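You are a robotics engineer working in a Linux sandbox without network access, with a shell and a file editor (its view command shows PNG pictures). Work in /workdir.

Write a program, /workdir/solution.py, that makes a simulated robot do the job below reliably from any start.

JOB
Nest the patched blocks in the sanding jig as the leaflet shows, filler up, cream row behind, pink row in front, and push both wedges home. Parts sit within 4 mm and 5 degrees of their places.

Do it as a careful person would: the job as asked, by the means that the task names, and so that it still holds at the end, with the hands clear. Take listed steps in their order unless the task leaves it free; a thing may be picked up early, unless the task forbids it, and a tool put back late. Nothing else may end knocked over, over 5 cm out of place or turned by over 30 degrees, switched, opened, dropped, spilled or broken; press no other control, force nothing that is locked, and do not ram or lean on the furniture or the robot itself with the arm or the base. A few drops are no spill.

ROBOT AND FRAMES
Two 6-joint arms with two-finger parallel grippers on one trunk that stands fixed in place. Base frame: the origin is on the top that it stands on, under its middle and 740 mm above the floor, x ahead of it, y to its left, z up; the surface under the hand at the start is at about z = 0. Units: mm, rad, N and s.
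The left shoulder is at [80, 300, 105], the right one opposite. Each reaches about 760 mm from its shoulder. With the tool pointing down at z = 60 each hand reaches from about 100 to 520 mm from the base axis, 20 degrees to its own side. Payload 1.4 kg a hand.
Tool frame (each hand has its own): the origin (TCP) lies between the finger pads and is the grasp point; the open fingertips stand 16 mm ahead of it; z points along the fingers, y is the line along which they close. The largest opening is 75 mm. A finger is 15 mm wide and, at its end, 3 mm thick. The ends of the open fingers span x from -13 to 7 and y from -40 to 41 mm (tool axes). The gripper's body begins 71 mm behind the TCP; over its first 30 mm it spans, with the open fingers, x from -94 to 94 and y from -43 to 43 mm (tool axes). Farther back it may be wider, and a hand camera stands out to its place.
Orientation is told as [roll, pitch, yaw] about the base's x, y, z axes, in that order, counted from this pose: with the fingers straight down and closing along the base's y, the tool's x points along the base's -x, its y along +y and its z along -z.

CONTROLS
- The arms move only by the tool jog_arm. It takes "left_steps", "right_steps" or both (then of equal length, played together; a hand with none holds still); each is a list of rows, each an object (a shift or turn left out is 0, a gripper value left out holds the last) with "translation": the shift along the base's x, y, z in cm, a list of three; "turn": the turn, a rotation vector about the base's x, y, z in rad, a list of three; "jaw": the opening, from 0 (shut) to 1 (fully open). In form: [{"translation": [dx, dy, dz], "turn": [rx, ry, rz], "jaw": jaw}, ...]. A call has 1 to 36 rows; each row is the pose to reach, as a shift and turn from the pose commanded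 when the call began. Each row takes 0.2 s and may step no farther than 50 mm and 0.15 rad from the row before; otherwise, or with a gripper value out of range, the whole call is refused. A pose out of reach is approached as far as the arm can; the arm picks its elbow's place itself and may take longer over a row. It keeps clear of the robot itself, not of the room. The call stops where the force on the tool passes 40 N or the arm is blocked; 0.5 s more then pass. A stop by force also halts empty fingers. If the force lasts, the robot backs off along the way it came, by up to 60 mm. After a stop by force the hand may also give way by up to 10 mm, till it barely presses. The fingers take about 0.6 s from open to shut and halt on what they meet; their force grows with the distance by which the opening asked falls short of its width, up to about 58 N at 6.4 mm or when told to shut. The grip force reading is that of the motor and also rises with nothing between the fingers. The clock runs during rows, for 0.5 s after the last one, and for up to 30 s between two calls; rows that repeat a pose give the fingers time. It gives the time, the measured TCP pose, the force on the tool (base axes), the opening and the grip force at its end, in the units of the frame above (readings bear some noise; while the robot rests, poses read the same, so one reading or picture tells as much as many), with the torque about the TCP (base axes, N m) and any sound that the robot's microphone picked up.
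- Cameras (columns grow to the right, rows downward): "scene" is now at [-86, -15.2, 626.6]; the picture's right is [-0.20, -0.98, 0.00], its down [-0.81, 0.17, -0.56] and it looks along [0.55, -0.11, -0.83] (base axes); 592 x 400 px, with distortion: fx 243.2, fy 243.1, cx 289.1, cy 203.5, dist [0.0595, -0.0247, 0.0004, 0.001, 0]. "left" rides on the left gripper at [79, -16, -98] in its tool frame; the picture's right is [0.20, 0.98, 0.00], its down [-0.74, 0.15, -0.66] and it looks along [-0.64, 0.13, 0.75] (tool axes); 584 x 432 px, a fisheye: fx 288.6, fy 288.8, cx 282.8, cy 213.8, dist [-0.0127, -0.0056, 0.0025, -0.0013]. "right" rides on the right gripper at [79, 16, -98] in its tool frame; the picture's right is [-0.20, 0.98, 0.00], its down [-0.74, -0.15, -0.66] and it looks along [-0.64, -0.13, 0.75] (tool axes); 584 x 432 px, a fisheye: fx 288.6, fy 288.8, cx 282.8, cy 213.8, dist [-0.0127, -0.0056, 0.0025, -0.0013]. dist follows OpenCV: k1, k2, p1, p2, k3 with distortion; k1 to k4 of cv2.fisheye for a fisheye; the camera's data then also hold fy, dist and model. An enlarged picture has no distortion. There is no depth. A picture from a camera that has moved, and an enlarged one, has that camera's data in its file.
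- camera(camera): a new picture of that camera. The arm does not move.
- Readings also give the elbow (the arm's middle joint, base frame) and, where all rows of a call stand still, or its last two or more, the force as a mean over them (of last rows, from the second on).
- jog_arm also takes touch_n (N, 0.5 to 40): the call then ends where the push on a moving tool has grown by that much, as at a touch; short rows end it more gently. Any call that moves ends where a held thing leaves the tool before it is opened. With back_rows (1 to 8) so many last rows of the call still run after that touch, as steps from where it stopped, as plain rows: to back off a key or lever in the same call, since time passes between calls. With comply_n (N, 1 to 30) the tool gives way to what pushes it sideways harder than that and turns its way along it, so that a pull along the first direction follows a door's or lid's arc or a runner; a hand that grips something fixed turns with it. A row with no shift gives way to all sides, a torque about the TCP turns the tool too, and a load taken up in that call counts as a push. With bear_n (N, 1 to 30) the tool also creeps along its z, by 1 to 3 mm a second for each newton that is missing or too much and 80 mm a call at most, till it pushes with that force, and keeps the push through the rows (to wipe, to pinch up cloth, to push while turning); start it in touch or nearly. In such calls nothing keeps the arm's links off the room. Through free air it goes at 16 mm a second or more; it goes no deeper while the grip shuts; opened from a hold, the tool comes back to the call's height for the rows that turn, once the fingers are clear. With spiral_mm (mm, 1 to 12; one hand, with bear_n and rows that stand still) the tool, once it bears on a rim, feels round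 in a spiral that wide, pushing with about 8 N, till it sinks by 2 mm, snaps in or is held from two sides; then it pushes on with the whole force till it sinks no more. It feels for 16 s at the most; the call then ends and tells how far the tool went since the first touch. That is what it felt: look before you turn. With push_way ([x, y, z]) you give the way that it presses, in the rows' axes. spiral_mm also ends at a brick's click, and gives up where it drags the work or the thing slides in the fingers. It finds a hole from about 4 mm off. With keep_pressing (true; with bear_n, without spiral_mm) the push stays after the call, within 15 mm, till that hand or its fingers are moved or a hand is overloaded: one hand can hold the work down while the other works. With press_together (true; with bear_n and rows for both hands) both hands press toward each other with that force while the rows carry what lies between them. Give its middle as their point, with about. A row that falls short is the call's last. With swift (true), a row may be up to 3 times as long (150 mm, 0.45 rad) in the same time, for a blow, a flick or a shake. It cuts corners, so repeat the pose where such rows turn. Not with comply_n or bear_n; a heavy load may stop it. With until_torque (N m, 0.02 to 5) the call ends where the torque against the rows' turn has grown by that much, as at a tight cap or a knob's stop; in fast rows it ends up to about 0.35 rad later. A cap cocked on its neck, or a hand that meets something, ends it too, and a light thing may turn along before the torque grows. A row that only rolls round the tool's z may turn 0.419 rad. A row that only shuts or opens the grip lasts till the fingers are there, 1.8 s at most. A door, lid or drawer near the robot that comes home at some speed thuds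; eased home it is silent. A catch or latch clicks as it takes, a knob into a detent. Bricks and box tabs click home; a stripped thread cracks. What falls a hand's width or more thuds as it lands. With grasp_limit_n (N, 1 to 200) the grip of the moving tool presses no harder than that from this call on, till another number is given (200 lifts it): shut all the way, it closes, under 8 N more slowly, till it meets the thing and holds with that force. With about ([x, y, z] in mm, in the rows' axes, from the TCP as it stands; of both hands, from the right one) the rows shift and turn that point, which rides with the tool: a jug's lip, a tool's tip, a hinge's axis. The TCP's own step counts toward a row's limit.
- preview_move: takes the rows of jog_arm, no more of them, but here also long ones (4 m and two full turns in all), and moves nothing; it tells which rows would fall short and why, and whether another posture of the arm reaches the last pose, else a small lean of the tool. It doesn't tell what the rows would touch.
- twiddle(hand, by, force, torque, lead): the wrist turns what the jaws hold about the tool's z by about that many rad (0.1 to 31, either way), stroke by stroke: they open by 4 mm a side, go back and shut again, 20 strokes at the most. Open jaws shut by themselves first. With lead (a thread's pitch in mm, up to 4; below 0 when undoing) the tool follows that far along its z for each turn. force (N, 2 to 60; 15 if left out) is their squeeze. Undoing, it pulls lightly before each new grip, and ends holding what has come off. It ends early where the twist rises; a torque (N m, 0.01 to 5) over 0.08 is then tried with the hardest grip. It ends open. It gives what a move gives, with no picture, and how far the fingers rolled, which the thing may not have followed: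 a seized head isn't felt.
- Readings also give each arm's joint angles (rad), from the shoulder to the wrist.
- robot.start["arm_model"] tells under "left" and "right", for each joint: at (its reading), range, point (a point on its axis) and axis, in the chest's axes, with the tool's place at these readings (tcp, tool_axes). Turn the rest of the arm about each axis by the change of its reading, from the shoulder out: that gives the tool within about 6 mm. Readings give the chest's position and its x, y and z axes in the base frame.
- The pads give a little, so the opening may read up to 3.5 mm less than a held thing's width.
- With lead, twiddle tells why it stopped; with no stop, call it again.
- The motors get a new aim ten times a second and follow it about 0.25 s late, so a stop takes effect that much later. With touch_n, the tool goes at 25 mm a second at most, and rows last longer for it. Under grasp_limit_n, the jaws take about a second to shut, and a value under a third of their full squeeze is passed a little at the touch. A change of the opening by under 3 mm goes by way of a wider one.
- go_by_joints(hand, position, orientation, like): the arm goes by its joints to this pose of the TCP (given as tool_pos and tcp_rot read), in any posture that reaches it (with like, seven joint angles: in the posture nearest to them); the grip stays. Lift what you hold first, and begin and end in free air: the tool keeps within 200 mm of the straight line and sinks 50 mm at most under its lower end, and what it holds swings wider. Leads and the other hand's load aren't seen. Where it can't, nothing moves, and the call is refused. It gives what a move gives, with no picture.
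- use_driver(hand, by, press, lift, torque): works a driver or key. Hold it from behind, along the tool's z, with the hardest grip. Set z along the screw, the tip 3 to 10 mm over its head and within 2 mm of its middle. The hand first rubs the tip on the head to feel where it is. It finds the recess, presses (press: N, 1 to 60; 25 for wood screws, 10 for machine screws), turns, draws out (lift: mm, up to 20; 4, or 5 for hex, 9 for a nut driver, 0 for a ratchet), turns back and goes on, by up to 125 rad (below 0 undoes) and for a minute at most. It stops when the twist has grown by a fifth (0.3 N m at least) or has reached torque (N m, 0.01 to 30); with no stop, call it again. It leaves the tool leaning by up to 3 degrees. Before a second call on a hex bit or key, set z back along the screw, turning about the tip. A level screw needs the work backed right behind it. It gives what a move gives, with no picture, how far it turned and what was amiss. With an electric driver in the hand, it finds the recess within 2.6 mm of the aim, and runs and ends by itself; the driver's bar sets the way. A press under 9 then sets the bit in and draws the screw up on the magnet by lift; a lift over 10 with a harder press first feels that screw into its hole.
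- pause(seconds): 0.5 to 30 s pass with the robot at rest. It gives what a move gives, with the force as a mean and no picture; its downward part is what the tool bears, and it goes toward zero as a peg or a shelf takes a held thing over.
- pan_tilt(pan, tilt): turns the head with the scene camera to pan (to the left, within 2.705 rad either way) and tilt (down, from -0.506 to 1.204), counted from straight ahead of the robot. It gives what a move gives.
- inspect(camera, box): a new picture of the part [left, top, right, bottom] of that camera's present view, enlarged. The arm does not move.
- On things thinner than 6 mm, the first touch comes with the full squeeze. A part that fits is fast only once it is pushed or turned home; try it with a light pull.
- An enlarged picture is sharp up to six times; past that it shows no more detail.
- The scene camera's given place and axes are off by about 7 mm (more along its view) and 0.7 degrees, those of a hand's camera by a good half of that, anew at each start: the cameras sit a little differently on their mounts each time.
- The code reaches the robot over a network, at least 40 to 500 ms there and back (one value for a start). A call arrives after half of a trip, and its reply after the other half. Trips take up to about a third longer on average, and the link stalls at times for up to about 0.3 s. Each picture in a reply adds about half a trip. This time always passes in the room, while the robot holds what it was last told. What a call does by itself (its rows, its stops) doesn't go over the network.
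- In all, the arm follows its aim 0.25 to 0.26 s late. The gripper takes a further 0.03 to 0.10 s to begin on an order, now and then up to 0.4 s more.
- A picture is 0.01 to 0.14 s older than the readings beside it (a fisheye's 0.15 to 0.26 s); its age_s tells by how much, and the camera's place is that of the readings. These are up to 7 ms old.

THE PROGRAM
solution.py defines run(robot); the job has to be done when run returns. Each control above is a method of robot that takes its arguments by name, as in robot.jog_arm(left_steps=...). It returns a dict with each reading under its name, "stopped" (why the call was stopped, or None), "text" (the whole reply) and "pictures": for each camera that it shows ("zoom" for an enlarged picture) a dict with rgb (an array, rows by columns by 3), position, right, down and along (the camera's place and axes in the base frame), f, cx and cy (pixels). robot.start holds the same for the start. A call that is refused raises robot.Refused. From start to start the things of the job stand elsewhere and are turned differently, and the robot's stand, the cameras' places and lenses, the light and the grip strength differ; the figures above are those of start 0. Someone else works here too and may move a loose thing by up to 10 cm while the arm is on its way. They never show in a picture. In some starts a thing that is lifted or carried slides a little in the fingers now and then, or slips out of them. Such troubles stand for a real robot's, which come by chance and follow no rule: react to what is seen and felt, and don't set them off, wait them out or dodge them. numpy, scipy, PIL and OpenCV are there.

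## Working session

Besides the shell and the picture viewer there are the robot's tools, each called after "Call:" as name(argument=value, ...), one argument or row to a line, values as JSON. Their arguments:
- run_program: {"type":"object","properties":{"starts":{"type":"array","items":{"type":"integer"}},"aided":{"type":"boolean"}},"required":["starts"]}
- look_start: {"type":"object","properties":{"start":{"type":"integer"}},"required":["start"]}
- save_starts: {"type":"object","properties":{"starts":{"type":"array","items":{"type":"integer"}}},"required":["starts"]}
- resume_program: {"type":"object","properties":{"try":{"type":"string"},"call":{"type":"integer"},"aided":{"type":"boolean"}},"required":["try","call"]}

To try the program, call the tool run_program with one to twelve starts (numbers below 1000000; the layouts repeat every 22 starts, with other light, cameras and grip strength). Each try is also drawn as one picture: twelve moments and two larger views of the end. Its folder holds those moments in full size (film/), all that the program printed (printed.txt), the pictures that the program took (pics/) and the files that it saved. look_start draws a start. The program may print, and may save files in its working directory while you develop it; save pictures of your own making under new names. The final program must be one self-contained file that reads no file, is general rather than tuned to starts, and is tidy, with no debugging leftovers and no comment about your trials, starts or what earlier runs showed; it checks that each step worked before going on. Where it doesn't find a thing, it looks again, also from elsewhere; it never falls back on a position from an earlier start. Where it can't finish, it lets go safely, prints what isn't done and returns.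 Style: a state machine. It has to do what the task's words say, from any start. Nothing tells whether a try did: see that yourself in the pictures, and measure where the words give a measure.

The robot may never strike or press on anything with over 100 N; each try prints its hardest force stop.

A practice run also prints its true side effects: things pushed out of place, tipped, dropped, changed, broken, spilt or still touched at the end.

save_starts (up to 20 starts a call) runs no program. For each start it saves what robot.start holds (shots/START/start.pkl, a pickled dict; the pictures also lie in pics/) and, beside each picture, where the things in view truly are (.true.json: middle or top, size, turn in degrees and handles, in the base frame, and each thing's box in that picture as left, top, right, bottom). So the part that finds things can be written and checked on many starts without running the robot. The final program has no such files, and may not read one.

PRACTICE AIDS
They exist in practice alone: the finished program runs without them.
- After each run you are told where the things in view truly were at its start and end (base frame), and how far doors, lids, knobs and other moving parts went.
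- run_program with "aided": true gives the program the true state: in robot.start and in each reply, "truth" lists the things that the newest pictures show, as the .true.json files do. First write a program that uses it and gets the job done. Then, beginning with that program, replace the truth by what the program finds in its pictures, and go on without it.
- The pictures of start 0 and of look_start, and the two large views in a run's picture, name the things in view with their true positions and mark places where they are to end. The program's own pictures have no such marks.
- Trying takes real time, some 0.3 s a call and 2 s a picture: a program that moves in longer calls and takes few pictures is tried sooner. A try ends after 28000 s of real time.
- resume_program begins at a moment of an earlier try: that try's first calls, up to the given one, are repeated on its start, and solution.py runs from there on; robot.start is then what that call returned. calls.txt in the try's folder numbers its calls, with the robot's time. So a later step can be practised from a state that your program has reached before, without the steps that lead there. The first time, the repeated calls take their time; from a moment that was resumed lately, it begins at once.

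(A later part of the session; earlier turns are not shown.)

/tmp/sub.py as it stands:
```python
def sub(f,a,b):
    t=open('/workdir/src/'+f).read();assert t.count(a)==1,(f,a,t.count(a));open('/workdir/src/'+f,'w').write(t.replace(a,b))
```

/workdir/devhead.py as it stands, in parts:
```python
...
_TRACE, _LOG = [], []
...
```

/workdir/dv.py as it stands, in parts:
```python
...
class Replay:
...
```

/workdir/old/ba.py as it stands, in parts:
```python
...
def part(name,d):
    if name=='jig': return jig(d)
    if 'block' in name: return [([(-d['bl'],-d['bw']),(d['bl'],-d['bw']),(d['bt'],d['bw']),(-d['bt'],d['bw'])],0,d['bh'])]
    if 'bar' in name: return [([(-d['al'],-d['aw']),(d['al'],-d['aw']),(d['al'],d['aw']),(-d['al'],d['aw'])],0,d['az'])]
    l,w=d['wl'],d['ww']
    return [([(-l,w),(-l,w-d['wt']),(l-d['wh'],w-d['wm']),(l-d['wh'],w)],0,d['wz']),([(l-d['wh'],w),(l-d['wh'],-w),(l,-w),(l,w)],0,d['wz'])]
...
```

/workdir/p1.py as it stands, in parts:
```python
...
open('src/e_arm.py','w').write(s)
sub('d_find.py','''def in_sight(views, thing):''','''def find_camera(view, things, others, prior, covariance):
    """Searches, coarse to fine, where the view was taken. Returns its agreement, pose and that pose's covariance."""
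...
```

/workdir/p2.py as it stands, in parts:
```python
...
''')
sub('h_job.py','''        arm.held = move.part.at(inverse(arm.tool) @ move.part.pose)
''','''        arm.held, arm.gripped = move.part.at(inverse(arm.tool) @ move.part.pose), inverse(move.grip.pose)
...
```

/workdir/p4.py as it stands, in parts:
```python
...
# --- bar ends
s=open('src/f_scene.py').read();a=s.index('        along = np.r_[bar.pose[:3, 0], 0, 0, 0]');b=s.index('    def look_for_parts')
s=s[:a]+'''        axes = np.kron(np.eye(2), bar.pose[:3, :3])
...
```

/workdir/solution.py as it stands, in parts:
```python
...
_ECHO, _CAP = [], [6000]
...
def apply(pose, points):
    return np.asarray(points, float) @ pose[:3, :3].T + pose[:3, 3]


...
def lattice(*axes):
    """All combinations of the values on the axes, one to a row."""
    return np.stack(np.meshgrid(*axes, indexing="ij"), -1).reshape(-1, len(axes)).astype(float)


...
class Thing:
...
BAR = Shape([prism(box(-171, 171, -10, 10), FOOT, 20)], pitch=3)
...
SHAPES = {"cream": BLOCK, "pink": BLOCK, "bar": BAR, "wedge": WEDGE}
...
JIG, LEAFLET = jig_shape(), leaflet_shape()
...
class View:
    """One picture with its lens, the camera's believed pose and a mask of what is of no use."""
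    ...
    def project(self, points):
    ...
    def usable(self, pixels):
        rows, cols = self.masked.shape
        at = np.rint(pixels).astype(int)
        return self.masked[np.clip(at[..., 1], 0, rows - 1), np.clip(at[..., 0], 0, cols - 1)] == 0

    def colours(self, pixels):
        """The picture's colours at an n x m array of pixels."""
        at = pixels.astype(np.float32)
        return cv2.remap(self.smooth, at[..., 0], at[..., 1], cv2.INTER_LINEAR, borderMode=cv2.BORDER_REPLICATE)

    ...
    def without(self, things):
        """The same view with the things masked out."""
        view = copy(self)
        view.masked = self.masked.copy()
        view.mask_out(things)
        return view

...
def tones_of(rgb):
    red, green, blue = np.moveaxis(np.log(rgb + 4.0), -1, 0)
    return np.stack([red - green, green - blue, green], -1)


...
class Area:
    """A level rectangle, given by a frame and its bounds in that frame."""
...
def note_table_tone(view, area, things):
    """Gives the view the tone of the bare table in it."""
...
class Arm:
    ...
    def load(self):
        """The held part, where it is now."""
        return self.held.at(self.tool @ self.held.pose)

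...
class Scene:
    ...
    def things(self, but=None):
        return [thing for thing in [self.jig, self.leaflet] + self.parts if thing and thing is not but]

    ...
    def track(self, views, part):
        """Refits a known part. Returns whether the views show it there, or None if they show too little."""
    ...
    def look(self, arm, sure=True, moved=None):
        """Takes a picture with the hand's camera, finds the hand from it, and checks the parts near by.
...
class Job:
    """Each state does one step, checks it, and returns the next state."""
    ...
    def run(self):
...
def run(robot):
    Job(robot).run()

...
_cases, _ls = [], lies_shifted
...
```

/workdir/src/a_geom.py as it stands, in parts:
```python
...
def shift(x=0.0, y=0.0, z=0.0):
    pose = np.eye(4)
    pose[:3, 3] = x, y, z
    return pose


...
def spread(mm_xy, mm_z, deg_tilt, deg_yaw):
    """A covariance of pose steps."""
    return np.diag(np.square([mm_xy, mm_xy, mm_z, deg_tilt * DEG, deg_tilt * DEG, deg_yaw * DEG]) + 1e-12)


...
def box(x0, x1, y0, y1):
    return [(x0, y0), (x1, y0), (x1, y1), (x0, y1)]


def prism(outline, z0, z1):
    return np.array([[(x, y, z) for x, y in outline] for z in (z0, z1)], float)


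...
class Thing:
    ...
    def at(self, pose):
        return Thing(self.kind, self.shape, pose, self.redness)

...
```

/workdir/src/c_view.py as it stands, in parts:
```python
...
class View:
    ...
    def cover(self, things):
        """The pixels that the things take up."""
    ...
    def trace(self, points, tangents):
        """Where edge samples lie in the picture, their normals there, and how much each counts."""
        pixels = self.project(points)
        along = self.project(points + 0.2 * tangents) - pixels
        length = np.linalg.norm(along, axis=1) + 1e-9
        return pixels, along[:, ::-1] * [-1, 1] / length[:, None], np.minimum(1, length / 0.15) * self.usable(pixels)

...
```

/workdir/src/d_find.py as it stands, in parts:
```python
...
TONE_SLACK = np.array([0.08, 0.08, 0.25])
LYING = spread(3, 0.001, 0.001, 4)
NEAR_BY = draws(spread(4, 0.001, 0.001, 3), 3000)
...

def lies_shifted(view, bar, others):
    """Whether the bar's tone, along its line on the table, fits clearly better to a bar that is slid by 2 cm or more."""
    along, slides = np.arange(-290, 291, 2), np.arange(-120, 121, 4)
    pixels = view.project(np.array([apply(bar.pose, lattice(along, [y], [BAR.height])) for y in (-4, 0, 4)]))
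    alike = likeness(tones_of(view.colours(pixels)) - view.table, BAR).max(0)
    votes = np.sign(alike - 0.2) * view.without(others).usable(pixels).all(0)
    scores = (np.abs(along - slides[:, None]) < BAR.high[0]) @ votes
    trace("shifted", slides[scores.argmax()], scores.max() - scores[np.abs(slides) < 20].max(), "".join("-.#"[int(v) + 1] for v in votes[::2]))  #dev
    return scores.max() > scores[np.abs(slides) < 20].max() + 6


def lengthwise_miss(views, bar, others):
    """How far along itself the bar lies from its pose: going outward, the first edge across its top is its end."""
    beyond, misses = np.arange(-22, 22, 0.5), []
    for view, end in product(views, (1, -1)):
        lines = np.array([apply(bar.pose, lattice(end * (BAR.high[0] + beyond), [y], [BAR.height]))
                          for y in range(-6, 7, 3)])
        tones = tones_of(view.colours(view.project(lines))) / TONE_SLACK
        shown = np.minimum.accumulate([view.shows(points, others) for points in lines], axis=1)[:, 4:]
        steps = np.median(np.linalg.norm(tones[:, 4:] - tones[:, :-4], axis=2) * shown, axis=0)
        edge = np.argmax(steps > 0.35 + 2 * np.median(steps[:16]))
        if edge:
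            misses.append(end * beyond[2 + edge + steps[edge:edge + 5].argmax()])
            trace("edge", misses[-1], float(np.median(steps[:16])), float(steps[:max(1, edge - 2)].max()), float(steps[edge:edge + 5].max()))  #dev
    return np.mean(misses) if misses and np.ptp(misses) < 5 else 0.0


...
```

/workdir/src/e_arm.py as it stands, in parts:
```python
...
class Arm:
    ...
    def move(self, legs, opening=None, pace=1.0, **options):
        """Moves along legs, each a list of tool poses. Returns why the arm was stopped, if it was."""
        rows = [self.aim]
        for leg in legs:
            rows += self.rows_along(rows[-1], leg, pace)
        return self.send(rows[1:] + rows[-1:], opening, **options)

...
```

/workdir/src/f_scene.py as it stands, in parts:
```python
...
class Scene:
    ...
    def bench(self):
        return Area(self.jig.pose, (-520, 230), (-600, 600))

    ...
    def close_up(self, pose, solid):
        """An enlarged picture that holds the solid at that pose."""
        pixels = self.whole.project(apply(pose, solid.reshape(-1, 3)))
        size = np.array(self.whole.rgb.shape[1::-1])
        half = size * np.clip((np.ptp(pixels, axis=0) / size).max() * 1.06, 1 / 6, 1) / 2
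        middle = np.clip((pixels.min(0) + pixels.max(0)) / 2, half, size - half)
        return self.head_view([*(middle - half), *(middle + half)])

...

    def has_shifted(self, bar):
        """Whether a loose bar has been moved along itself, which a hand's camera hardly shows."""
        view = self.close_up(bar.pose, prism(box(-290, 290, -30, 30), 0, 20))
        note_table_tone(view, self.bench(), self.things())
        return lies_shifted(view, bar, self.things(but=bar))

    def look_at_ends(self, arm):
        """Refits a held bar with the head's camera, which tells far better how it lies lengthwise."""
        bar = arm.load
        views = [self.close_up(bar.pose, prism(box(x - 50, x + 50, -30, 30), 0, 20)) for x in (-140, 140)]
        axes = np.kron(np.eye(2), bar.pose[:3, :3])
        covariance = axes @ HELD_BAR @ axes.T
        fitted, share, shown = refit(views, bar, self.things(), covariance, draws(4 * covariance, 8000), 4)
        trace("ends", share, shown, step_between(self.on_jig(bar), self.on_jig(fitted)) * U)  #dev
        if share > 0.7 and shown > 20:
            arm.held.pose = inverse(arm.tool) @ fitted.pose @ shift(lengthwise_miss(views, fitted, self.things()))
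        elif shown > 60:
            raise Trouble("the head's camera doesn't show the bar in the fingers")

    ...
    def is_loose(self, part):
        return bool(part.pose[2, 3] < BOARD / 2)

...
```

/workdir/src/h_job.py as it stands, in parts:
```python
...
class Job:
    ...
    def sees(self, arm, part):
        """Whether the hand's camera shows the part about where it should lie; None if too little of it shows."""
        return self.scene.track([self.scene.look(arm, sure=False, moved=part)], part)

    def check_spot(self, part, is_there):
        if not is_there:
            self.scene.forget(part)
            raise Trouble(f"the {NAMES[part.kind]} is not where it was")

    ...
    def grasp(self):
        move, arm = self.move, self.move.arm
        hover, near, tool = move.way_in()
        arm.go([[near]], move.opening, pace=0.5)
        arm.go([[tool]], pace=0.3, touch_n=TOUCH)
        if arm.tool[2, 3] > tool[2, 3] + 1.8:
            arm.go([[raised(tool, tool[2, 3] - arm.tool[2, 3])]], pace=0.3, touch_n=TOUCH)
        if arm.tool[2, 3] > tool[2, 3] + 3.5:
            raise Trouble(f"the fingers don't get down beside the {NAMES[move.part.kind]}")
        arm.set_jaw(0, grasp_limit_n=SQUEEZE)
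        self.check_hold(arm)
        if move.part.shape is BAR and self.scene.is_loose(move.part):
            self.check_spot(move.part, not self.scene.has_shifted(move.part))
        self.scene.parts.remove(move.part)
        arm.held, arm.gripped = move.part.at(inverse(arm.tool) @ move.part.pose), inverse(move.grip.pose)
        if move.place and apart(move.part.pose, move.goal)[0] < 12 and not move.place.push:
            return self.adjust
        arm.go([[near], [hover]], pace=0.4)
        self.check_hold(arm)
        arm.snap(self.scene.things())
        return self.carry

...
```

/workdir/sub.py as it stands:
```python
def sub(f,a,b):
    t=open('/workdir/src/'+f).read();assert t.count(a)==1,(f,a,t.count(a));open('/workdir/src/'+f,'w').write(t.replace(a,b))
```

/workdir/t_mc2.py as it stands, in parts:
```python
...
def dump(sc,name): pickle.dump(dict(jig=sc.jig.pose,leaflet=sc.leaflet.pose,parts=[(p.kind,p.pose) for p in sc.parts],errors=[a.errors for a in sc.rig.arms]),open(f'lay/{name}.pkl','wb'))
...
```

Call:
run_program(
  starts=[236,244,239,226,230,213,246,234],
)

```text
start 236: the program ran to its end; ended at 98 s after 49 calls; force stops 0; side effects: none; picture: runs/030_start236/film.png
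truly, at the start (base frame, mm): patched cream block middle [526.0, 422.0, 16.0], turned -126.0 degrees; patched cream block middle [48.0, -82.0, 16.0], turned 44.0 degrees; patched cream block middle [742.0, 461.0, 16.0], turned -149.0 degrees; patched cream block middle [232.0, -38.0, 16.0], turned -120.0 degrees; patched cream block middle [685.0, 305.0, 16.0], turned 61.0 degrees; patched cream block middle [325.0, -251.0, 16.0], turned -39.0 degrees; patched pink block middle [132.0, -4.0, 16.0], turned -131.0 degrees; patched pink block middle [633.0, 518.0, 16.0], turned 72.0 degrees; patched pink block middle [182.0, -147.0, 16.0], turned -69.0 degrees; patched pink block middle [599.0, 331.0, 16.0], turned 51.0 degrees; patched pink block middle [335.0, -138.0, 16.0], turned 54.0 degrees; patched pink block middle [829.0, 353.0, 16.0], turned 148.0 degrees; clamp bar middle [329.0, 259.0, 10.0], turned -136.0 degrees; clamp bar middle [257.0, 336.0, 10.0], turned -139.0 degrees; red wedge middle [727.0, 186.0, 12.0], turned -109.0 degrees; red wedge middle [402.0, -179.0, 12.0], turned -137.0 degrees
truly, at the end (base frame, mm): patched cream block middle [526.0, 422.0, 16.0], turned -126.0 degrees; patched cream block middle [48.0, -82.0, 16.0], turned 44.0 degrees; patched cream block middle [232.0, -38.0, 16.0], turned -120.0 degrees; patched cream block middle [685.0, 305.0, 16.0], turned 61.0 degrees; patched cream block middle [325.0, -251.0, 16.0], turned -39.0 degrees; patched pink block middle [132.0, -4.0, 16.0], turned -131.0 degrees; patched pink block middle [633.0, 518.0, 16.0], turned 72.0 degrees; patched pink block middle [182.0, -147.0, 16.0], turned -69.0 degrees; patched pink block middle [599.0, 331.0, 16.0], turned 51.0 degrees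; patched pink block middle [335.0, -138.0, 16.0], turned 54.0 degrees; patched pink block middle [829.0, 353.0, 16.0], turned 148.0 degrees; clamp bar middle [329.0, 259.0, 10.0], turned -136.0 degrees; clamp bar middle [257.0, 336.0, 10.0], turned -139.0 degrees; red wedge middle [727.0, 186.0, 12.0], turned -109.0 degrees; red wedge middle [402.0, -179.0, 12.0], turned -137.0 degrees
calls 50 real 114 cpu 12

start 244: the program ran to its end; ended at 190 s after 78 calls; force stops 0; side effects: none; picture: runs/030_start244/film.png
truly, at the start (base frame, mm): patched cream block middle [219.0, 435.0, 16.0], turned -99.0 degrees; patched cream block middle [160.0, -180.0, 16.0], turned 93.0 degrees; patched cream block middle [352.0, 615.0, 16.0], turned 104.0 degrees; patched cream block middle [363.0, -91.0, 16.0], turned -94.0 degrees; patched cream block middle [427.0, 427.0, 16.0], turned 93.0 degrees; patched cream block middle [440.0, -247.0, 16.0], turned -90.0 degrees; patched pink block middle [249.0, -138.0, 16.0], turned -99.0 degrees; patched pink block middle [155.0, 495.0, 16.0], turned 88.0 degrees; patched pink block middle [272.0, -251.0, 16.0], turned -22.0 degrees; patched pink block middle [347.0, 422.0, 16.0], turned -132.0 degrees; patched pink block middle [430.0, -109.0, 16.0], turned 72.0 degrees; patched pink block middle [541.0, 494.0, 16.0], turned -105.0 degrees; clamp bar middle [274.0, 116.0, 10.0], turned -89.0 degrees; clamp bar middle [169.0, 158.0, 10.0], turned -82.0 degrees; red wedge middle [552.0, 358.0, 12.0], turned -130.0 degrees; red wedge middle [502.0, -109.0, 12.0], turned -97.0 degrees
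truly, at the end (base frame, mm): patched cream block middle [219.0, 435.0, 16.0], turned -99.0 degrees; patched cream block middle [160.0, -180.0, 16.0], turned 93.0 degrees; patched cream block middle [363.0, -91.0, 16.0], turned -94.0 degrees; patched cream block middle [440.0, -247.0, 16.0], turned -90.0 degrees; patched pink block middle [249.0, -138.0, 16.0], turned -99.0 degrees; patched pink block middle [155.0, 495.0, 16.0], turned 88.0 degrees; patched pink block middle [272.0, -251.0, 16.0], turned -22.0 degrees; patched pink block middle [347.0, 422.0, 16.0], turned -132.0 degrees; patched pink block middle [430.0, -109.0, 16.0], turned 72.0 degrees; patched pink block middle [541.0, 494.0, 16.0], turned -105.0 degrees; clamp bar middle [274.0, 116.0, 10.0], turned -89.0 degrees; clamp bar middle [139.0, 232.0, 10.0], turned -81.0 degrees; red wedge middle [552.0, 358.0, 12.0], turned -130.0 degrees; red wedge middle [502.0, -109.0, 12.0], turned -97.0 degrees
trouble: the bar is not where it was
calls 79 real 193 cpu 27

start 239: the program ran to its end; ended at 125 s after 58 calls; force stops 0; side effects: none; picture: runs/030_start239/film.png
truly, at the start (base frame, mm): patched cream block middle [120.0, -40.0, 16.0], turned -21.0 degrees; patched cream block middle [437.0, -471.0, 16.0], turned 136.0 degrees; patched cream block middle [139.0, 122.0, 16.0], turned -89.0 degrees; patched cream block middle [585.0, -321.0, 16.0], turned -27.0 degrees; patched cream block middle [303.0, 112.0, 16.0], turned 141.0 degrees; patched cream block middle [775.0, -375.0, 16.0], turned -47.0 degrees; patched pink block middle [525.0, -371.0, 16.0], turned -67.0 degrees; patched pink block middle [43.0, 79.0, 16.0], turned 140.0 degrees; patched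 pink block middle [231.0, 64.0, 16.0], turned 148.0 degrees; patched pink block middle [687.0, -313.0, 16.0], turned 145.0 degrees; patched pink block middle [255.0, 234.0, 16.0], turned -17.0 degrees; clamp bar middle [285.0, -294.0, 10.0], turned -32.0 degrees; clamp bar middle [320.0, -170.0, 10.0], turned -44.0 degrees; red wedge middle [410.0, 175.0, 12.0], turned -72.0 degrees; red wedge middle [727.0, -216.0, 12.0], turned -53.0 degrees; leaflet middle [724.0, 53.0, 133.0], turned -51.0 degrees
truly, at the end (base frame, mm): patched cream block middle [120.0, -40.0, 16.0], turned -21.0 degrees; patched cream block middle [437.0, -471.0, 16.0], turned 136.0 degrees; patched cream block middle [139.0, 122.0, 16.0], turned -89.0 degrees; patched cream block middle [585.0, -321.0, 16.0], turned -27.0 degrees; patched cream block middle [775.0, -375.0, 16.0], turned -47.0 degrees; patched pink block middle [525.0, -371.0, 16.0], turned -67.0 degrees; patched pink block middle [43.0, 79.0, 16.0], turned 140.0 degrees; patched pink block middle [645.0, -468.0, 16.0], turned -36.0 degrees; patched pink block middle [687.0, -313.0, 16.0], turned 145.0 degrees; patched pink block middle [255.0, 234.0, 16.0], turned -17.0 degrees; clamp bar middle [285.0, -293.0, 10.0], turned -32.0 degrees; clamp bar middle [320.0, -170.0, 10.0], turned -44.0 degrees; red wedge middle [410.0, 175.0, 12.0], turned -72.0 degrees; red wedge middle [727.0, -216.0, 12.0], turned -53.0 degrees
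calls 59 real 141 cpu 15

start 226: the program ran to its end; ended at 123 s after 58 calls; force stops 0; side effects: none; picture: runs/030_start226/film.png
truly, at the start (base frame, mm): patched cream block middle [173.0, 227.0, 16.0], turned -76.0 degrees; patched cream block middle [169.0, -379.0, 16.0], turned 71.0 degrees; patched cream block middle [350.0, 349.0, 16.0], turned -123.0 degrees; patched cream block middle [344.0, -285.0, 16.0], turned -101.0 degrees; patched cream block middle [413.0, 243.0, 16.0], turned 86.0 degrees; patched cream block middle [484.0, -443.0, 16.0], turned -103.0 degrees; patched pink block middle [251.0, -367.0, 16.0], turned -106.0 degrees; patched pink block middle [256.0, 388.0, 16.0], turned 65.0 degrees; patched pink block middle [368.0, -445.0, 16.0], turned 38.0 degrees; patched pink block middle [244.0, 230.0, 16.0], turned 103.0 degrees; patched pink block middle [460.0, -276.0, 16.0], turned 73.0 degrees; patched pink block middle [441.0, 398.0, 16.0], turned -81.0 degrees; clamp bar middle [181.0, -60.0, 10.0], turned -99.0 degrees; clamp bar middle [266.0, -72.0, 10.0], turned -95.0 degrees; red wedge middle [572.0, 238.0, 12.0], turned -103.0 degrees; red wedge middle [594.0, -378.0, 12.0], turned 156.0 degrees
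truly, at the end (base frame, mm): patched cream block middle [173.0, 227.0, 16.0], turned -76.0 degrees; patched cream block middle [169.0, -379.0, 16.0], turned 71.0 degrees; patched cream block middle [344.0, -285.0, 16.0], turned -101.0 degrees; patched cream block middle [484.0, -443.0, 16.0], turned -103.0 degrees; patched pink block middle [251.0, -367.0, 16.0], turned -106.0 degrees; patched pink block middle [256.0, 388.0, 16.0], turned 65.0 degrees; patched pink block middle [368.0, -445.0, 16.0], turned 38.0 degrees; patched pink block middle [244.0, 230.0, 16.0], turned 103.0 degrees; patched pink block middle [460.0, -276.0, 16.0], turned 73.0 degrees; clamp bar middle [181.0, -60.0, 10.0], turned -99.0 degrees; clamp bar middle [266.0, -71.0, 10.0], turned -95.0 degrees; red wedge middle [572.0, 238.0, 12.0], turned -103.0 degrees; red wedge middle [594.0, -378.0, 12.0], turned 156.0 degrees
calls 59 real 136 cpu 14

start 230: the program ran to its end; ended at 144 s after 74 calls; force stops 0; side effects: none; picture: runs/030_start230/film.png
truly, at the start (base frame, mm): patched cream block middle [230.0, 176.0, 16.0], turned -46.0 degrees; patched cream block middle [149.0, -488.0, 16.0], turned 84.0 degrees; patched cream block middle [362.0, 332.0, 16.0], turned -110.0 degrees; patched cream block middle [319.0, -326.0, 16.0], turned 75.0 degrees; patched cream block middle [419.0, 184.0, 16.0], turned 111.0 degrees; patched cream block middle [429.0, -491.0, 16.0], turned -79.0 degrees; patched pink block middle [209.0, -345.0, 16.0], turned -35.0 degrees; patched pink block middle [210.0, 301.0, 16.0], turned 150.0 degrees; patched pink block middle [286.0, -456.0, 16.0], turned -60.0 degrees; patched pink block middle [337.0, 157.0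, 16.0], turned 96.0 degrees; patched pink block middle [399.0, -331.0, 16.0], turned 81.0 degrees; patched pink block middle [502.0, 341.0, 16.0], turned -109.0 degrees; clamp bar middle [92.0, -11.0, 10.0], turned 94.0 degrees; clamp bar middle [208.0, -116.0, 10.0], turned -73.0 degrees; red wedge middle [532.0, 192.0, 12.0], turned -106.0 degrees; red wedge middle [534.0, -368.0, 12.0], turned -71.0 degrees
truly, at the end (base frame, mm): patched cream block middle [149.0, -488.0, 16.0], turned 84.0 degrees; patched cream block middle [362.0, 332.0, 16.0], turned -110.0 degrees; patched cream block middle [319.0, -326.0, 16.0], turned 75.0 degrees; patched cream block middle [419.0, 184.0, 16.0], turned 111.0 degrees; patched cream block middle [429.0, -491.0, 16.0], turned -79.0 degrees; patched pink block middle [209.0, -345.0, 16.0], turned -35.0 degrees; patched pink block middle [286.0, -456.0, 16.0], turned -60.0 degrees; patched pink block middle [337.0, 157.0, 16.0], turned 96.0 degrees; patched pink block middle [399.0, -331.0, 16.0], turned 81.0 degrees; patched pink block middle [502.0, 341.0, 16.0], turned -109.0 degrees; clamp bar middle [91.0, -11.0, 10.0], turned 94.0 degrees; clamp bar middle [207.0, -116.0, 10.0], turned -73.0 degrees; red wedge middle [532.0, 192.0, 12.0], turned -106.0 degrees; red wedge middle [534.0, -368.0, 12.0], turned -71.0 degrees
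trouble: the right arm doesn't reach
calls 75 real 162 cpu 17

start 213: the program ran to its end; ended at 135 s after 68 calls; force stops 0; side effects: none; picture: runs/030_start213/film.png
truly, at the start (base frame, mm): patched cream block middle [474.0, 445.0, 16.0], turned 36.0 degrees; patched cream block middle [89.0, 70.0, 16.0], turned 57.0 degrees; patched cream block middle [229.0, -51.0, 16.0], turned -124.0 degrees; patched cream block middle [666.0, 289.0, 16.0], turned 54.0 degrees; patched cream block middle [260.0, -223.0, 16.0], turned -156.0 degrees; patched pink block middle [138.0, 3.0, 16.0], turned -151.0 degrees; patched pink block middle [613.0, 496.0, 16.0], turned 73.0 degrees; patched pink block middle [70.0, -86.0, 16.0], turned -112.0 degrees; patched pink block middle [648.0, 373.0, 16.0], turned 50.0 degrees; patched pink block middle [343.0, -131.0, 16.0], turned -152.0 degrees; patched pink block middle [790.0, 376.0, 16.0], turned -133.0 degrees; clamp bar middle [247.0, 310.0, 10.0], turned 33.0 degrees; clamp bar middle [306.0, 222.0, 10.0], turned -131.0 degrees; red wedge middle [771.0, 228.0, 12.0], turned -111.0 degrees; red wedge middle [396.0, -238.0, 12.0], turned 72.0 degrees; leaflet middle [671.0, -108.0, 133.0], turned -131.0 degrees
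truly, at the end (base frame, mm): patched cream block middle [474.0, 445.0, 16.0], turned 36.0 degrees; patched cream block middle [89.0, 70.0, 16.0], turned 57.0 degrees; patched cream block middle [722.0, 464.0, 16.0], turned -152.0 degrees; patched cream block middle [229.0, -51.0, 16.0], turned -124.0 degrees; patched cream block middle [666.0, 289.0, 16.0], turned 54.0 degrees; patched cream block middle [260.0, -223.0, 16.0], turned -156.0 degrees; patched pink block middle [138.0, 3.0, 16.0], turned -151.0 degrees; patched pink block middle [613.0, 496.0, 16.0], turned 73.0 degrees; patched pink block middle [70.0, -86.0, 16.0], turned -112.0 degrees; patched pink block middle [648.0, 373.0, 16.0], turned 50.0 degrees; patched pink block middle [343.0, -131.0, 16.0], turned -152.0 degrees; patched pink block middle [790.0, 376.0, 16.0], turned -133.0 degrees; clamp bar middle [247.0, 310.0, 10.0], turned 33.0 degrees; clamp bar middle [306.0, 223.0, 10.0], turned -131.0 degrees; red wedge middle [771.0, 228.0, 12.0], turned -111.0 degrees; red wedge middle [396.0, -238.0, 12.0], turned 72.0 degrees
trouble: the right arm doesn't reach
calls 69 real 145 cpu 16

start 246: the program ran to its end; ended at 87 s after 42 calls; force stops 0; side effects: none; picture: runs/030_start246/film.png
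truly, at the start (base frame, mm): patched cream block middle [155.0, 7.0, 16.0], turned 5.0 degrees; patched cream block middle [164.0, -633.0, 16.0], turned 97.0 degrees; patched cream block middle [335.0, 185.0, 16.0], turned -118.0 degrees; patched cream block middle [345.0, -496.0, 16.0], turned -53.0 degrees; patched cream block middle [431.0, 25.0, 16.0], turned 95.0 degrees; patched cream block middle [439.0, -674.0, 16.0], turned -85.0 degrees; patched pink block middle [186.0, -504.0, 16.0], turned -138.0 degrees; patched pink block middle [245.0, 86.0, 16.0], turned 74.0 degrees; patched pink block middle [300.0, -590.0, 16.0], turned -19.0 degrees; patched pink block middle [345.0, 4.0, 16.0], turned -145.0 degrees; patched pink block middle [449.0, -496.0, 16.0], turned 76.0 degrees; patched pink block middle [496.0, 128.0, 16.0], turned -104.0 degrees; clamp bar middle [163.0, -217.0, 10.0], turned -83.0 degrees; clamp bar middle [277.0, -237.0, 10.0], turned -92.0 degrees; red wedge middle [519.0, 17.0, 12.0], turned 135.0 degrees; red wedge middle [544.0, -530.0, 12.0], turned 113.0 degrees
truly, at the end (base frame, mm): patched cream block middle [155.0, 7.0, 16.0], turned 5.0 degrees; patched cream block middle [164.0, -633.0, 16.0], turned 97.0 degrees; patched cream block middle [335.0, 185.0, 16.0], turned -118.0 degrees; patched cream block middle [345.0, -496.0, 16.0], turned -53.0 degrees; patched cream block middle [431.0, 25.0, 16.0], turned 95.0 degrees; patched pink block middle [245.0, 86.0, 16.0], turned 74.0 degrees; patched pink block middle [345.0, 4.0, 16.0], turned -145.0 degrees; patched pink block middle [496.0, 128.0, 16.0], turned -104.0 degrees; clamp bar middle [162.0, -217.0, 10.0], turned -83.0 degrees; clamp bar middle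 [276.0, -237.0, 10.0], turned -92.0 degrees; red wedge middle [519.0, 17.0, 12.0], turned 135.0 degrees; leaflet middle [705.0, -239.0, 133.0], turned -86.0 degrees
calls 43 real 113 cpu 18

start 234: the program ran to its end; ended at 102 s after 46 calls; force stops 0; side effects: none; picture: runs/030_start234/film.png
truly, at the start (base frame, mm): patched cream block middle [264.0, 529.0, 16.0], turned -99.0 degrees; patched cream block middle [126.0, -105.0, 16.0], turned 44.0 degrees; patched cream block middle [330.0, 674.0, 16.0], turned -116.0 degrees; patched cream block middle [337.0, 10.0, 16.0], turned -75.0 degrees; patched cream block middle [448.0, 526.0, 16.0], turned 102.0 degrees; patched cream block middle [509.0, -155.0, 16.0], turned 160.0 degrees; patched pink block middle [251.0, 8.0, 16.0], turned 83.0 degrees; patched pink block middle [231.0, 684.0, 16.0], turned 78.0 degrees; patched pink block middle [291.0, -164.0, 16.0], turned -46.0 degrees; patched pink block middle [331.0, 553.0, 16.0], turned -102.0 degrees; patched pink block middle [420.0, 1.0, 16.0], turned 96.0 degrees; patched pink block middle [439.0, 633.0, 16.0], turned 46.0 degrees; clamp bar middle [180.0, 223.0, 10.0], turned -84.0 degrees; clamp bar middle [241.0, 249.0, 10.0], turned -91.0 degrees; red wedge middle [537.0, 565.0, 12.0], turned -110.0 degrees; red wedge middle [555.0, -27.0, 12.0], turned -62.0 degrees
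truly, at the end (base frame, mm): patched cream block middle [264.0, 529.0, 16.0], turned -99.0 degrees; patched cream block middle [126.0, -105.0, 16.0], turned 44.0 degrees; patched cream block middle [337.0, 10.0, 16.0], turned -75.0 degrees; patched cream block middle [509.0, -155.0, 16.0], turned 160.0 degrees; patched pink block middle [251.0, 8.0, 16.0], turned 83.0 degrees; patched pink block middle [291.0, -164.0, 16.0], turned -46.0 degrees; patched pink block middle [331.0, 553.0, 16.0], turned -102.0 degrees; patched pink block middle [420.0, 1.0, 16.0], turned 96.0 degrees; clamp bar middle [179.0, 224.0, 10.0], turned -84.0 degrees; clamp bar middle [240.0, 249.0, 10.0], turned -91.0 degrees; red wedge middle [555.0, -27.0, 12.0], turned -62.0 degrees; leaflet middle [666.0, 273.0, 133.0], turned -84.0 degrees
calls 47 real 114 cpu 17
```

```bash
cd /workdir && for s in 236 244 239 226 230 213 246 234; do echo == $s; grep -E "\] (shifted|TROUBLE)" runs/030_start$s/trace.txt | awk '$2=="shifted"{printf "%-5s %5s %5s %s\n",$1,$3,$4,$5; next}{print}'; done
```

```text
== 236
[38]    -12  0.00 -----------------------------############################################-........................................................................
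[47]     -4  0.00 -----------------------------####################################.................................................................................
== 244
[37] TROUBLE the bar is not where it was
[57]      4  0.00 ...............----------------...................................................................................................................
[68]      0  0.00 -----.......------------------####................................................................................................................
[76]    -48  0.00 ------------------.................................................................##.....................................................--------
== 239
[37]      4  0.00 .............................................................................########################################-----------------------------
[46]      0  0.00 ........................................................................................############################-#----------------------------
[56]     -8  0.00 ----------------------------..................................................................................................--------------------
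== 226
[37]      0  0.00 ................--------------####.............................................................#####################------------------------......
[45]      0  0.00 ..............----------------##########........................................................###.................................--------------
[56]      0  0.00 ........----------------------########################.............................................................#-----------------------.......
== 230
[33] TROUBLE the right arm doesn't reach
[53]      0  0.00 ..............------.............................................................###################################------------------------......
[61]      0  0.00 .........................----...............................................................########################------------------------------
[72]      0  0.00 .....--------------------------##############################.........................................................----------------------......
== 213
[37]     -8  0.00 ----------------------------############################################..........................................................................
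[45]      0  0.00 .............-----------------#############################.......................................................................................
[55] TROUBLE the right arm doesn't reach
== 246
[32]      0  0.00 ......................................##############..............................................................##-------..........-------------
[40]   -120  0.00 ...................................##......................................................................................-------..--------------
== 234
[36]     -8  0.00 ----------------------------..........................................................#.#####.....................................................
[44]     -4  0.00 -----...............----------#######################.............................................................................................
```

```bash
cd /workdir && cp solution.py old/test_030.py && cp old/final_024.py solution.py && mkdir -p sh && cat > t_sh0.py <<'E'
import dv,sys,pickle,importlib.util
from dv import Replay,End
for s in sys.argv[1:]:
    spec=importlib.util.spec_from_file_location('m','/workdir/old/test_030.py');m=importlib.util.module_from_spec(spec);spec.loader.exec_module(m)
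    out=[]
    def pack(kind,view,bar,sc):
        out.append(dict(kind=kind,view=dict(vars(view)),bar=bar.pose,jig=sc.jig.pose,others=[(o.kind,o.pose) for o in sc.things(but=bar)],call=R.k))
    def sees(self,arm,part):
        view=self.scene.look(arm,sure=False,moved=part);r=self.scene.track([view],part)
        if r: pack('hand',view,part,self.scene)
        return r
    m.Job.sees=sees
    def ls(view,bar,others):
        m._cases.append(0);pack('head',view,bar,job.scene);return True
    m.lies_shifted=ls
    R=Replay(f'runs/030_start{s}');job=m.Job(R)
    try: job.run()
    except End: pass
    pickle.dump(out,open(f'sh/{s}.pkl','wb'));print(s,[(o['kind'],o['call']) for o in out])
E
(python3 t_sh0.py 236 244 239 226 & python3 t_sh0.py 230 213 246 234; wait) 2>&1 | tail -20
cat > t_sh1.py <<'E'
from dv import *
devhead._ECHO.clear()
def cases():
    for f in sorted(glob.glob('sh/*.pkl')):
        for d in pickle.load(open(f,'rb')):
            v=View.__new__(View);vars(v).update(d['view'])
            others=[Thing(k,{**SHAPES,'jig':JIG,'leaflet':LEAFLET}[k],p) for k,p in d['others']];bar=Thing('bar',BAR,d['bar'])
            note_table_tone(v,Area(d['jig'],(-520,230),(-600,600)),others+[bar])
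            yield f[3:-4],d,v,bar,others
if __name__=='__main__':
  for n,d,v,bar,others in cases():
    along=np.arange(-290,291,5)
    px=v.project(np.array([apply(bar.pose,lattice(along,[y],[BAR.height])) for y in (-4,0,4)]))
    red=np.median((tones_of(v.colours(px))-v.table)[...,0],0)
    use=v.without(others).usable(px).all(0)
    w=copy(v);w.masked=np.zeros_like(v.masked);w.masked[:2]=w.masked[-2:]=w.masked[:,:2]=w.masked[:,-2:]=1;free=w.without(others).usable(px).all(0)
    print(n,d['kind'],d['call'],''.join((str(int(np.clip(r/0.04,0,9))) if u else '+' if f and r>0.1 else '.') for r,u,f in zip(red,use,free)))
E
python3 t_sh1.py
```

```text
trouble: the right arm doesn't reach
230 [('hand', 49), ('head', 53), ('hand', 57), ('head', 61), ('hand', 68), ('head', 72)]
trouble: the right arm doesn't reach
213 [('hand', 33), ('head', 37), ('hand', 41), ('head', 45), ('hand', 51), ('hand', 53)]
246 [('hand', 28), ('head', 32), ('hand', 36), ('head', 40)]
234 [('hand', 32), ('head', 36), ('hand', 40), ('head', 44)]
236 [('hand', 34), ('head', 38), ('hand', 42), ('head', 47)]
trouble: the bar is not where it was
244 [('hand', 53), ('head', 57), ('hand', 64), ('head', 68), ('hand', 72), ('head', 76)]
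239 [('hand', 33), ('head', 37), ('hand', 41), ('head', 46), ('hand', 52), ('head', 56)]
226 [('hand', 33), ('head', 37), ('hand', 41), ('head', 45), ('hand', 52), ('head', 56)]
213 hand 33 ......................................55555565556666666666666677776666666566655++++++++++++++........................
213 head 37 000000000000000000000017565556655545555555556666666666666+++++++++...................................................
213 hand 41 .........................................55555556666777666777777676656666555555555555566+++++........................
213 head 45 ..........0000000000000666655555556666555555555+++++++++++++++++.....................................................
213 hand 51 ............................6777766667776666776777777777666666666666666555555555666..................................
213 hand 53 ............................6676665667776666777677777776766666666666666555555555566..................................
226 hand 33 ..........................................555556666667666666667676676666666666666555666666663000000..................
226 head 37 .............00000000000366++++++++++++++++++++++++++.......................566665555666666650000000000000000000.....
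226 hand 41 .........................................665556666667777666677677777666676666666655556666............................
226 head 45 ............00000000000046655555+++++++++++++++++++++++................++++++56..........................000000000000
226 hand 52 00000000000000000000000135555545555555555555455555555555555656666666666666...........................................
226 head 56 ......0000000000000000003666655556666655555+++....................++++++++++++++++++++++++++50000000000000000000.....
230 hand 49 ...................................56666766777777777777766666666666666665556666666665555666530000....................
230 head 53 ...........00000.........++++++++++++++++........................56656555556656666665555566650000000000000000000.....
230 hand 57 ..........................................555556666677776676766666665656655555555555556655553000.....................
230 head 61 ....................0000.++++++++++++++++++++++++++......................+6655555555566665555000000000000000000000000
230 hand 68 ......................014566666665556666655666666766666666666666666666666............................................
230 head 72 ....000000000000000000002666666665555666666666666.......................+++++++++++++.......+.000000000000000000.....
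234 hand 32 ..........................+++++++5665555566656666666666666666666666666666............................................
234 head 36 0000000000000000000000...+++.........................+++++++++++++++++66666++++++....................................
234 hand 40 ........................+++++55555555555555445555555566656666776677766666555.........................................
234 head 44 0000............000000005666655556666665666.......................+++++++++++++++++++++++++++........................
236 hand 34 .......................................55555445555556665666666666677666666555555+++++++++............................
236 head 38 00000000000000000000003755555444455555555555555555556655557++++++++++++..............................................
236 hand 42 ........................................555555555566666666666677777766666655555655555++++++++........................
236 head 47 0000000000000000000000386666555556666555555555656666++++++++++++++++++...............................................
239 hand 33 ........................++++++++55565555555455556666676666666777777766666655.........................................
239 head 37 ......................................................++++++++7776776666655555565555556655555720000000000000000000000
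239 hand 41 .......................0355555554555554445444445555556666666666666665666655..........................................
239 head 46 .....................................................+++++++++++++++++66666555555555566655555700000000000000000000000
239 hand 52 0000000000000000000000013455555555555555555555556666666666666666666666666666666676666677.............................
239 head 56 00000000000000000000000.++++++++++++........................................+++++++++++++++++++......0000000000000000
244 hand 53 ...................................566666666666667676776666666666677766666666555655555666665531......................
244 head 57 ............0000000000000++++++++++++++++++++++++.......................++6++++++++++++..............................
244 hand 64 ........................+++++++556665555555555556666666666667777777777767666.........................................
244 head 68 0000......00000000000000577...................................+++++++++++++++++++++++++++++++........................
244 hand 72 ..........................555555555666665556555556666777766777766....................................................
244 head 76 00000000000000...............................++++++++++++++++++++++7++++++....................................0000000
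246 hand 28 .......................................................666666677777766667666666665556666665640.......................
246 head 32 ........................+++++++5666666566+++++++++++++++++++++++++++.......................66000000........0000000000
246 hand 36 .........................................55555666666777667667776777766667666666665556676++.+.........................
246 head 40 ........................++++5+++++++++++.+.........................................................00000..00000000000
```

```bash
cd /workdir && python3 - <<'E'
from sub import sub
t=open('src/d_find.py').read();a=t.index('def lies_shifted');b=t.index('def lengthwise_miss')
t=t[:a]+'''def lies_shifted(view, bar, others):
    """Whether the redness along a loose bar's line fits clearly better to a bar that is slid by 2 cm or more.

    The robot is never that red, so redness counts even where the view is masked.
    """
    red = (tones_of(view.smooth) - view.table)[..., 0] > REDDISH
    votes = np.where(red, 1.0, view.masked - 1.0) * (cv2.dilate(view.cover(others), np.ones((9, 9))) == 0)
    along, slides = np.arange(-BAR_SCOPE, BAR_SCOPE + 1, 2), np.arange(-120, 121, 4)
    pixels = view.project(apply(bar.pose, lattice(along, [0], [BAR.height])))[None].astype(np.float32)
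    scores = (np.abs(along - slides[:, None]) < BAR.high[0]) @ cv2.remap(votes, pixels, None, cv2.INTER_LINEAR)[0]
    trace("shifted", slides[scores.argmax()], scores.max() - scores[np.abs(slides) < 20].max())  #dev
    return scores.max() > scores[np.abs(slides) < 20].max() + 4


'''+t[b:]
open('src/d_find.py','w').write(t)
sub('d_find.py','''LYING = spread(3''','''REDDISH = 0.11      # a bar is redder than this in any light, and the table is not
BAR_SCOPE = 290     # how far from a bar's last middle its ends may lie once it has been moved
LYING = spread(3''')
t=open('src/f_scene.py').read();a=t.index('    def has_shifted');b=t.index('    def look_at_ends')
t=t[:a]+'''    def has_shifted(self, part, view=None):
        """Whether the part is a loose bar that has been moved along itself, which its edges hardly show."""
        if part.shape is not BAR or not self.is_loose(part):
            return False
        view = view or self.close_up(part.pose, prism(box(-BAR_SCOPE, BAR_SCOPE, -30, 30), 0, BAR.height))
        note_table_tone(view, self.bench(), self.things())
        return lies_shifted(view, part, self.things(but=part))

'''+t[b:]
open('src/f_scene.py','w').write(t)
sub('h_job.py','''        if move.part.shape is BAR and self.scene.is_loose(move.part):
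            self.check_spot(move.part, not self.scene.has_shifted(move.part))
''','''        self.check_spot(move.part, not self.scene.has_shifted(move.part))
''')
sub('h_job.py','''        return self.scene.track([self.scene.look(arm, sure=False, moved=part)], part)
''','''        view = self.scene.look(arm, sure=False, moved=part)
        return self.scene.track([view], part) and not self.scene.has_shifted(part, view)
''')
E
cat > t_sh2.py <<'E'
from t_sh1 import *
for n,d,v,bar,others in cases():
    r=[]
    for x in (-100,-70,-50,-35,-12,0,12,35,50,70,100):
        lies_shifted(v,bar.at(bar.pose@shift(x)),others);r.append(float(devhead._TRACE[-1].split()[-1]))
    print(n,d['kind'],d['call'],' '.join('%3d'%round(x) for x in r))
E
python3 t_sh2.py
```

```text
213 hand 33  42  27  17  10   0   0   0   0   0   0  10
213 head 37  38  22  12   4   0   0   2  14  20  30  46
213 hand 41  41  26  16   9   0   0   0   0   0   0   2
213 head 45  35  23  13   6   0   0   1  12  20  30  45
213 hand 51  18   3   0   0   0   0   0   2   9  19  34
213 hand 53  17   2   0   0   0   0   0   1   9  19  34
226 hand 33  41  26  16   8   0   0   0  10  16  16  16
226 head 37  72  53  33  19   0   0   0  17  32  52  83
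226 hand 41  43  28  18  10   0   0   0   0   0   0   1
226 head 45  56  33  16   9   0   0   0   9  16  26  52
226 hand 52  42  26  16   9   0   0   0   9  16  26  42
226 head 56  84  53  33  19   0   0   0  16  32  52  83
230 hand 49  42  27  17   9   0   0   0   8  12  13  28
230 head 53  56  32  16  10   0   0   0  15  31  51  82
230 hand 57  42  26  16   9   0   0   0   9   9   9   9
230 head 61  58  44  34  20   0   0   0  16  31  51  80
230 hand 68  10  10  10   8   0   0   0  10  18  28  43
230 head 72  67  38  21  13   0   0   0  13  28  48  78
234 hand 32   0   0   0   0   0   0   0   5  13  23  38
234 head 36  52  24  14   6   0   0   0   9   9   9   9
234 hand 40   2   0   0   0   0   0   0   9  17  27  42
234 head 44  63  47  33  18   0   0   0   9  16  26  42
236 hand 34  33  18   8   1   0   0   0   0   0   0   7
236 head 38  36  22  12   4   0   0   2  14  22  32  46
236 hand 42  42  27  17  10   0   0   0   0   0   0   3
236 head 47  36  22  12   4   0   0   2  14  22  32  46
239 hand 33   2   0   0   0   0   0   0  10  18  28  43
239 head 37  46  31  21  14   2   0   0   4  12  22  37
239 hand 41   2   1   1   2   0   0   0   9  16  26  42
239 head 46  45  30  20  12   1   0   0   6  13  23  38
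239 hand 52  72  42  22   8   0   0   0  10  17  27  42
239 head 56  81  52  32  17   0   0   0   4  12  28  46
244 hand 53  44  29  19  12   0   0   0   3   3   5  20
244 head 57  60  42  22  11   0   0   0   7  14  24  39
244 hand 64   2   0   0   0   0   0   0  11  18  28  43
244 head 68  80  53  33  18   0   0   0   9  15  24  38
244 hand 72   0   0   0   0   0   0   0   6  13  23  38
244 head 76  22   7   0   0   0   0   0   0   0   0   1
246 hand 28  42  26  16   8   0   0   0   3   2   2   3
246 head 32   4   4   4   4   0   0   0  17  30  40  62
246 hand 36  41  26  16   9   0   0   0   0   0   0   0
246 head 40   0   0   0   0   0   0   0  10  18  38  64
```

```bash
cd /workdir && cmp solution.py old/final_024.py && echo "solution = final_024"; diff -r old/src_024 src -x __pycache__
```

```text
solution = final_024
diff -r -x __pycache__ old/src_024/d_find.py src/d_find.py
9a10,11
> REDDISH = 0.11      # a bar is redder than this in any light, and the table is not
> BAR_SCOPE = 290     # how far from a bar's last middle its ends may lie once it has been moved
160a163,176
> 
> 
> def lies_shifted(view, bar, others):
>     """Whether the redness along a loose bar's line fits clearly better to a bar that is slid by 2 cm or more.
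> 
>     The robot is never that red, so redness counts even where the view is masked.
>     """
>     red = (tones_of(view.smooth) - view.table)[..., 0] > REDDISH
>     votes = np.where(red, 1.0, view.masked - 1.0) * (cv2.dilate(view.cover(others), np.ones((9, 9))) == 0)
>     along, slides = np.arange(-BAR_SCOPE, BAR_SCOPE + 1, 2), np.arange(-120, 121, 4)
>     pixels = view.project(apply(bar.pose, lattice(along, [0], [BAR.height])))[None].astype(np.float32)
>     scores = (np.abs(along - slides[:, None]) < BAR.high[0]) @ cv2.remap(votes, pixels, None, cv2.INTER_LINEAR)[0]
>     trace("shifted", slides[scores.argmax()], scores.max() - scores[np.abs(slides) < 20].max())  #dev
>     return scores.max() > scores[np.abs(slides) < 20].max() + 4
diff -r -x __pycache__ old/src_024/f_scene.py src/f_scene.py
288a289,296
>     def has_shifted(self, part, view=None):
>         """Whether the part is a loose bar that has been moved along itself, which its edges hardly show."""
>         if part.shape is not BAR or not self.is_loose(part):
>             return False
>         view = view or self.close_up(part.pose, prism(box(-BAR_SCOPE, BAR_SCOPE, -30, 30), 0, BAR.height))
>         note_table_tone(view, self.bench(), self.things())
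>         return lies_shifted(view, part, self.things(but=part))
> 
diff -r -x __pycache__ old/src_024/g_plan.py src/g_plan.py
11a12
> DROOPS = (30, 20, 10)   # a wedge comes so much higher, as far as the arm reaches, in case its tip sinks on the way
168a170,175
>     def arrival(self):
>         """The tool's pose at the end of the carry."""
>         hover = self.way_down()[0]
>         higher = (raised(hover, droop) for droop in DROOPS if self.place in WEDGES)
>         return next((tool for tool in higher if self.arm.room(tool) > 0.06), hover)
> 
335c342
<             move.arm, move.way_in()[0], move.way_down()[0], move.grip.width, self.obstacles(move.arm, move.part), held)
---
>             move.arm, move.way_in()[0], move.arrival(), move.grip.width, self.obstacles(move.arm, move.part), held)
diff -r -x __pycache__ old/src_024/h_job.py src/h_job.py
68,70c68
<         if not self.sees(arm, part):
<             self.scene.forget(part)
<             raise Trouble(f"the {NAMES[part.kind]} is not where it was")
---
>         self.check_spot(part, self.sees(arm, part))
83c81,87
<         return self.scene.track([self.scene.look(arm, sure=False, moved=part)], part)
---
>         view = self.scene.look(arm, sure=False, moved=part)
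>         return self.scene.track([view], part) and not self.scene.has_shifted(part, view)
> 
>     def check_spot(self, part, is_there):
>         if not is_there:
>             self.scene.forget(part)
>             raise Trouble(f"the {NAMES[part.kind]} is not where it was")
183a188
>         self.check_spot(move.part, not self.scene.has_shifted(move.part))
195c200
<         self.travel(arm, move.way_down()[0])
---
>         self.travel(arm, move.arrival())
```

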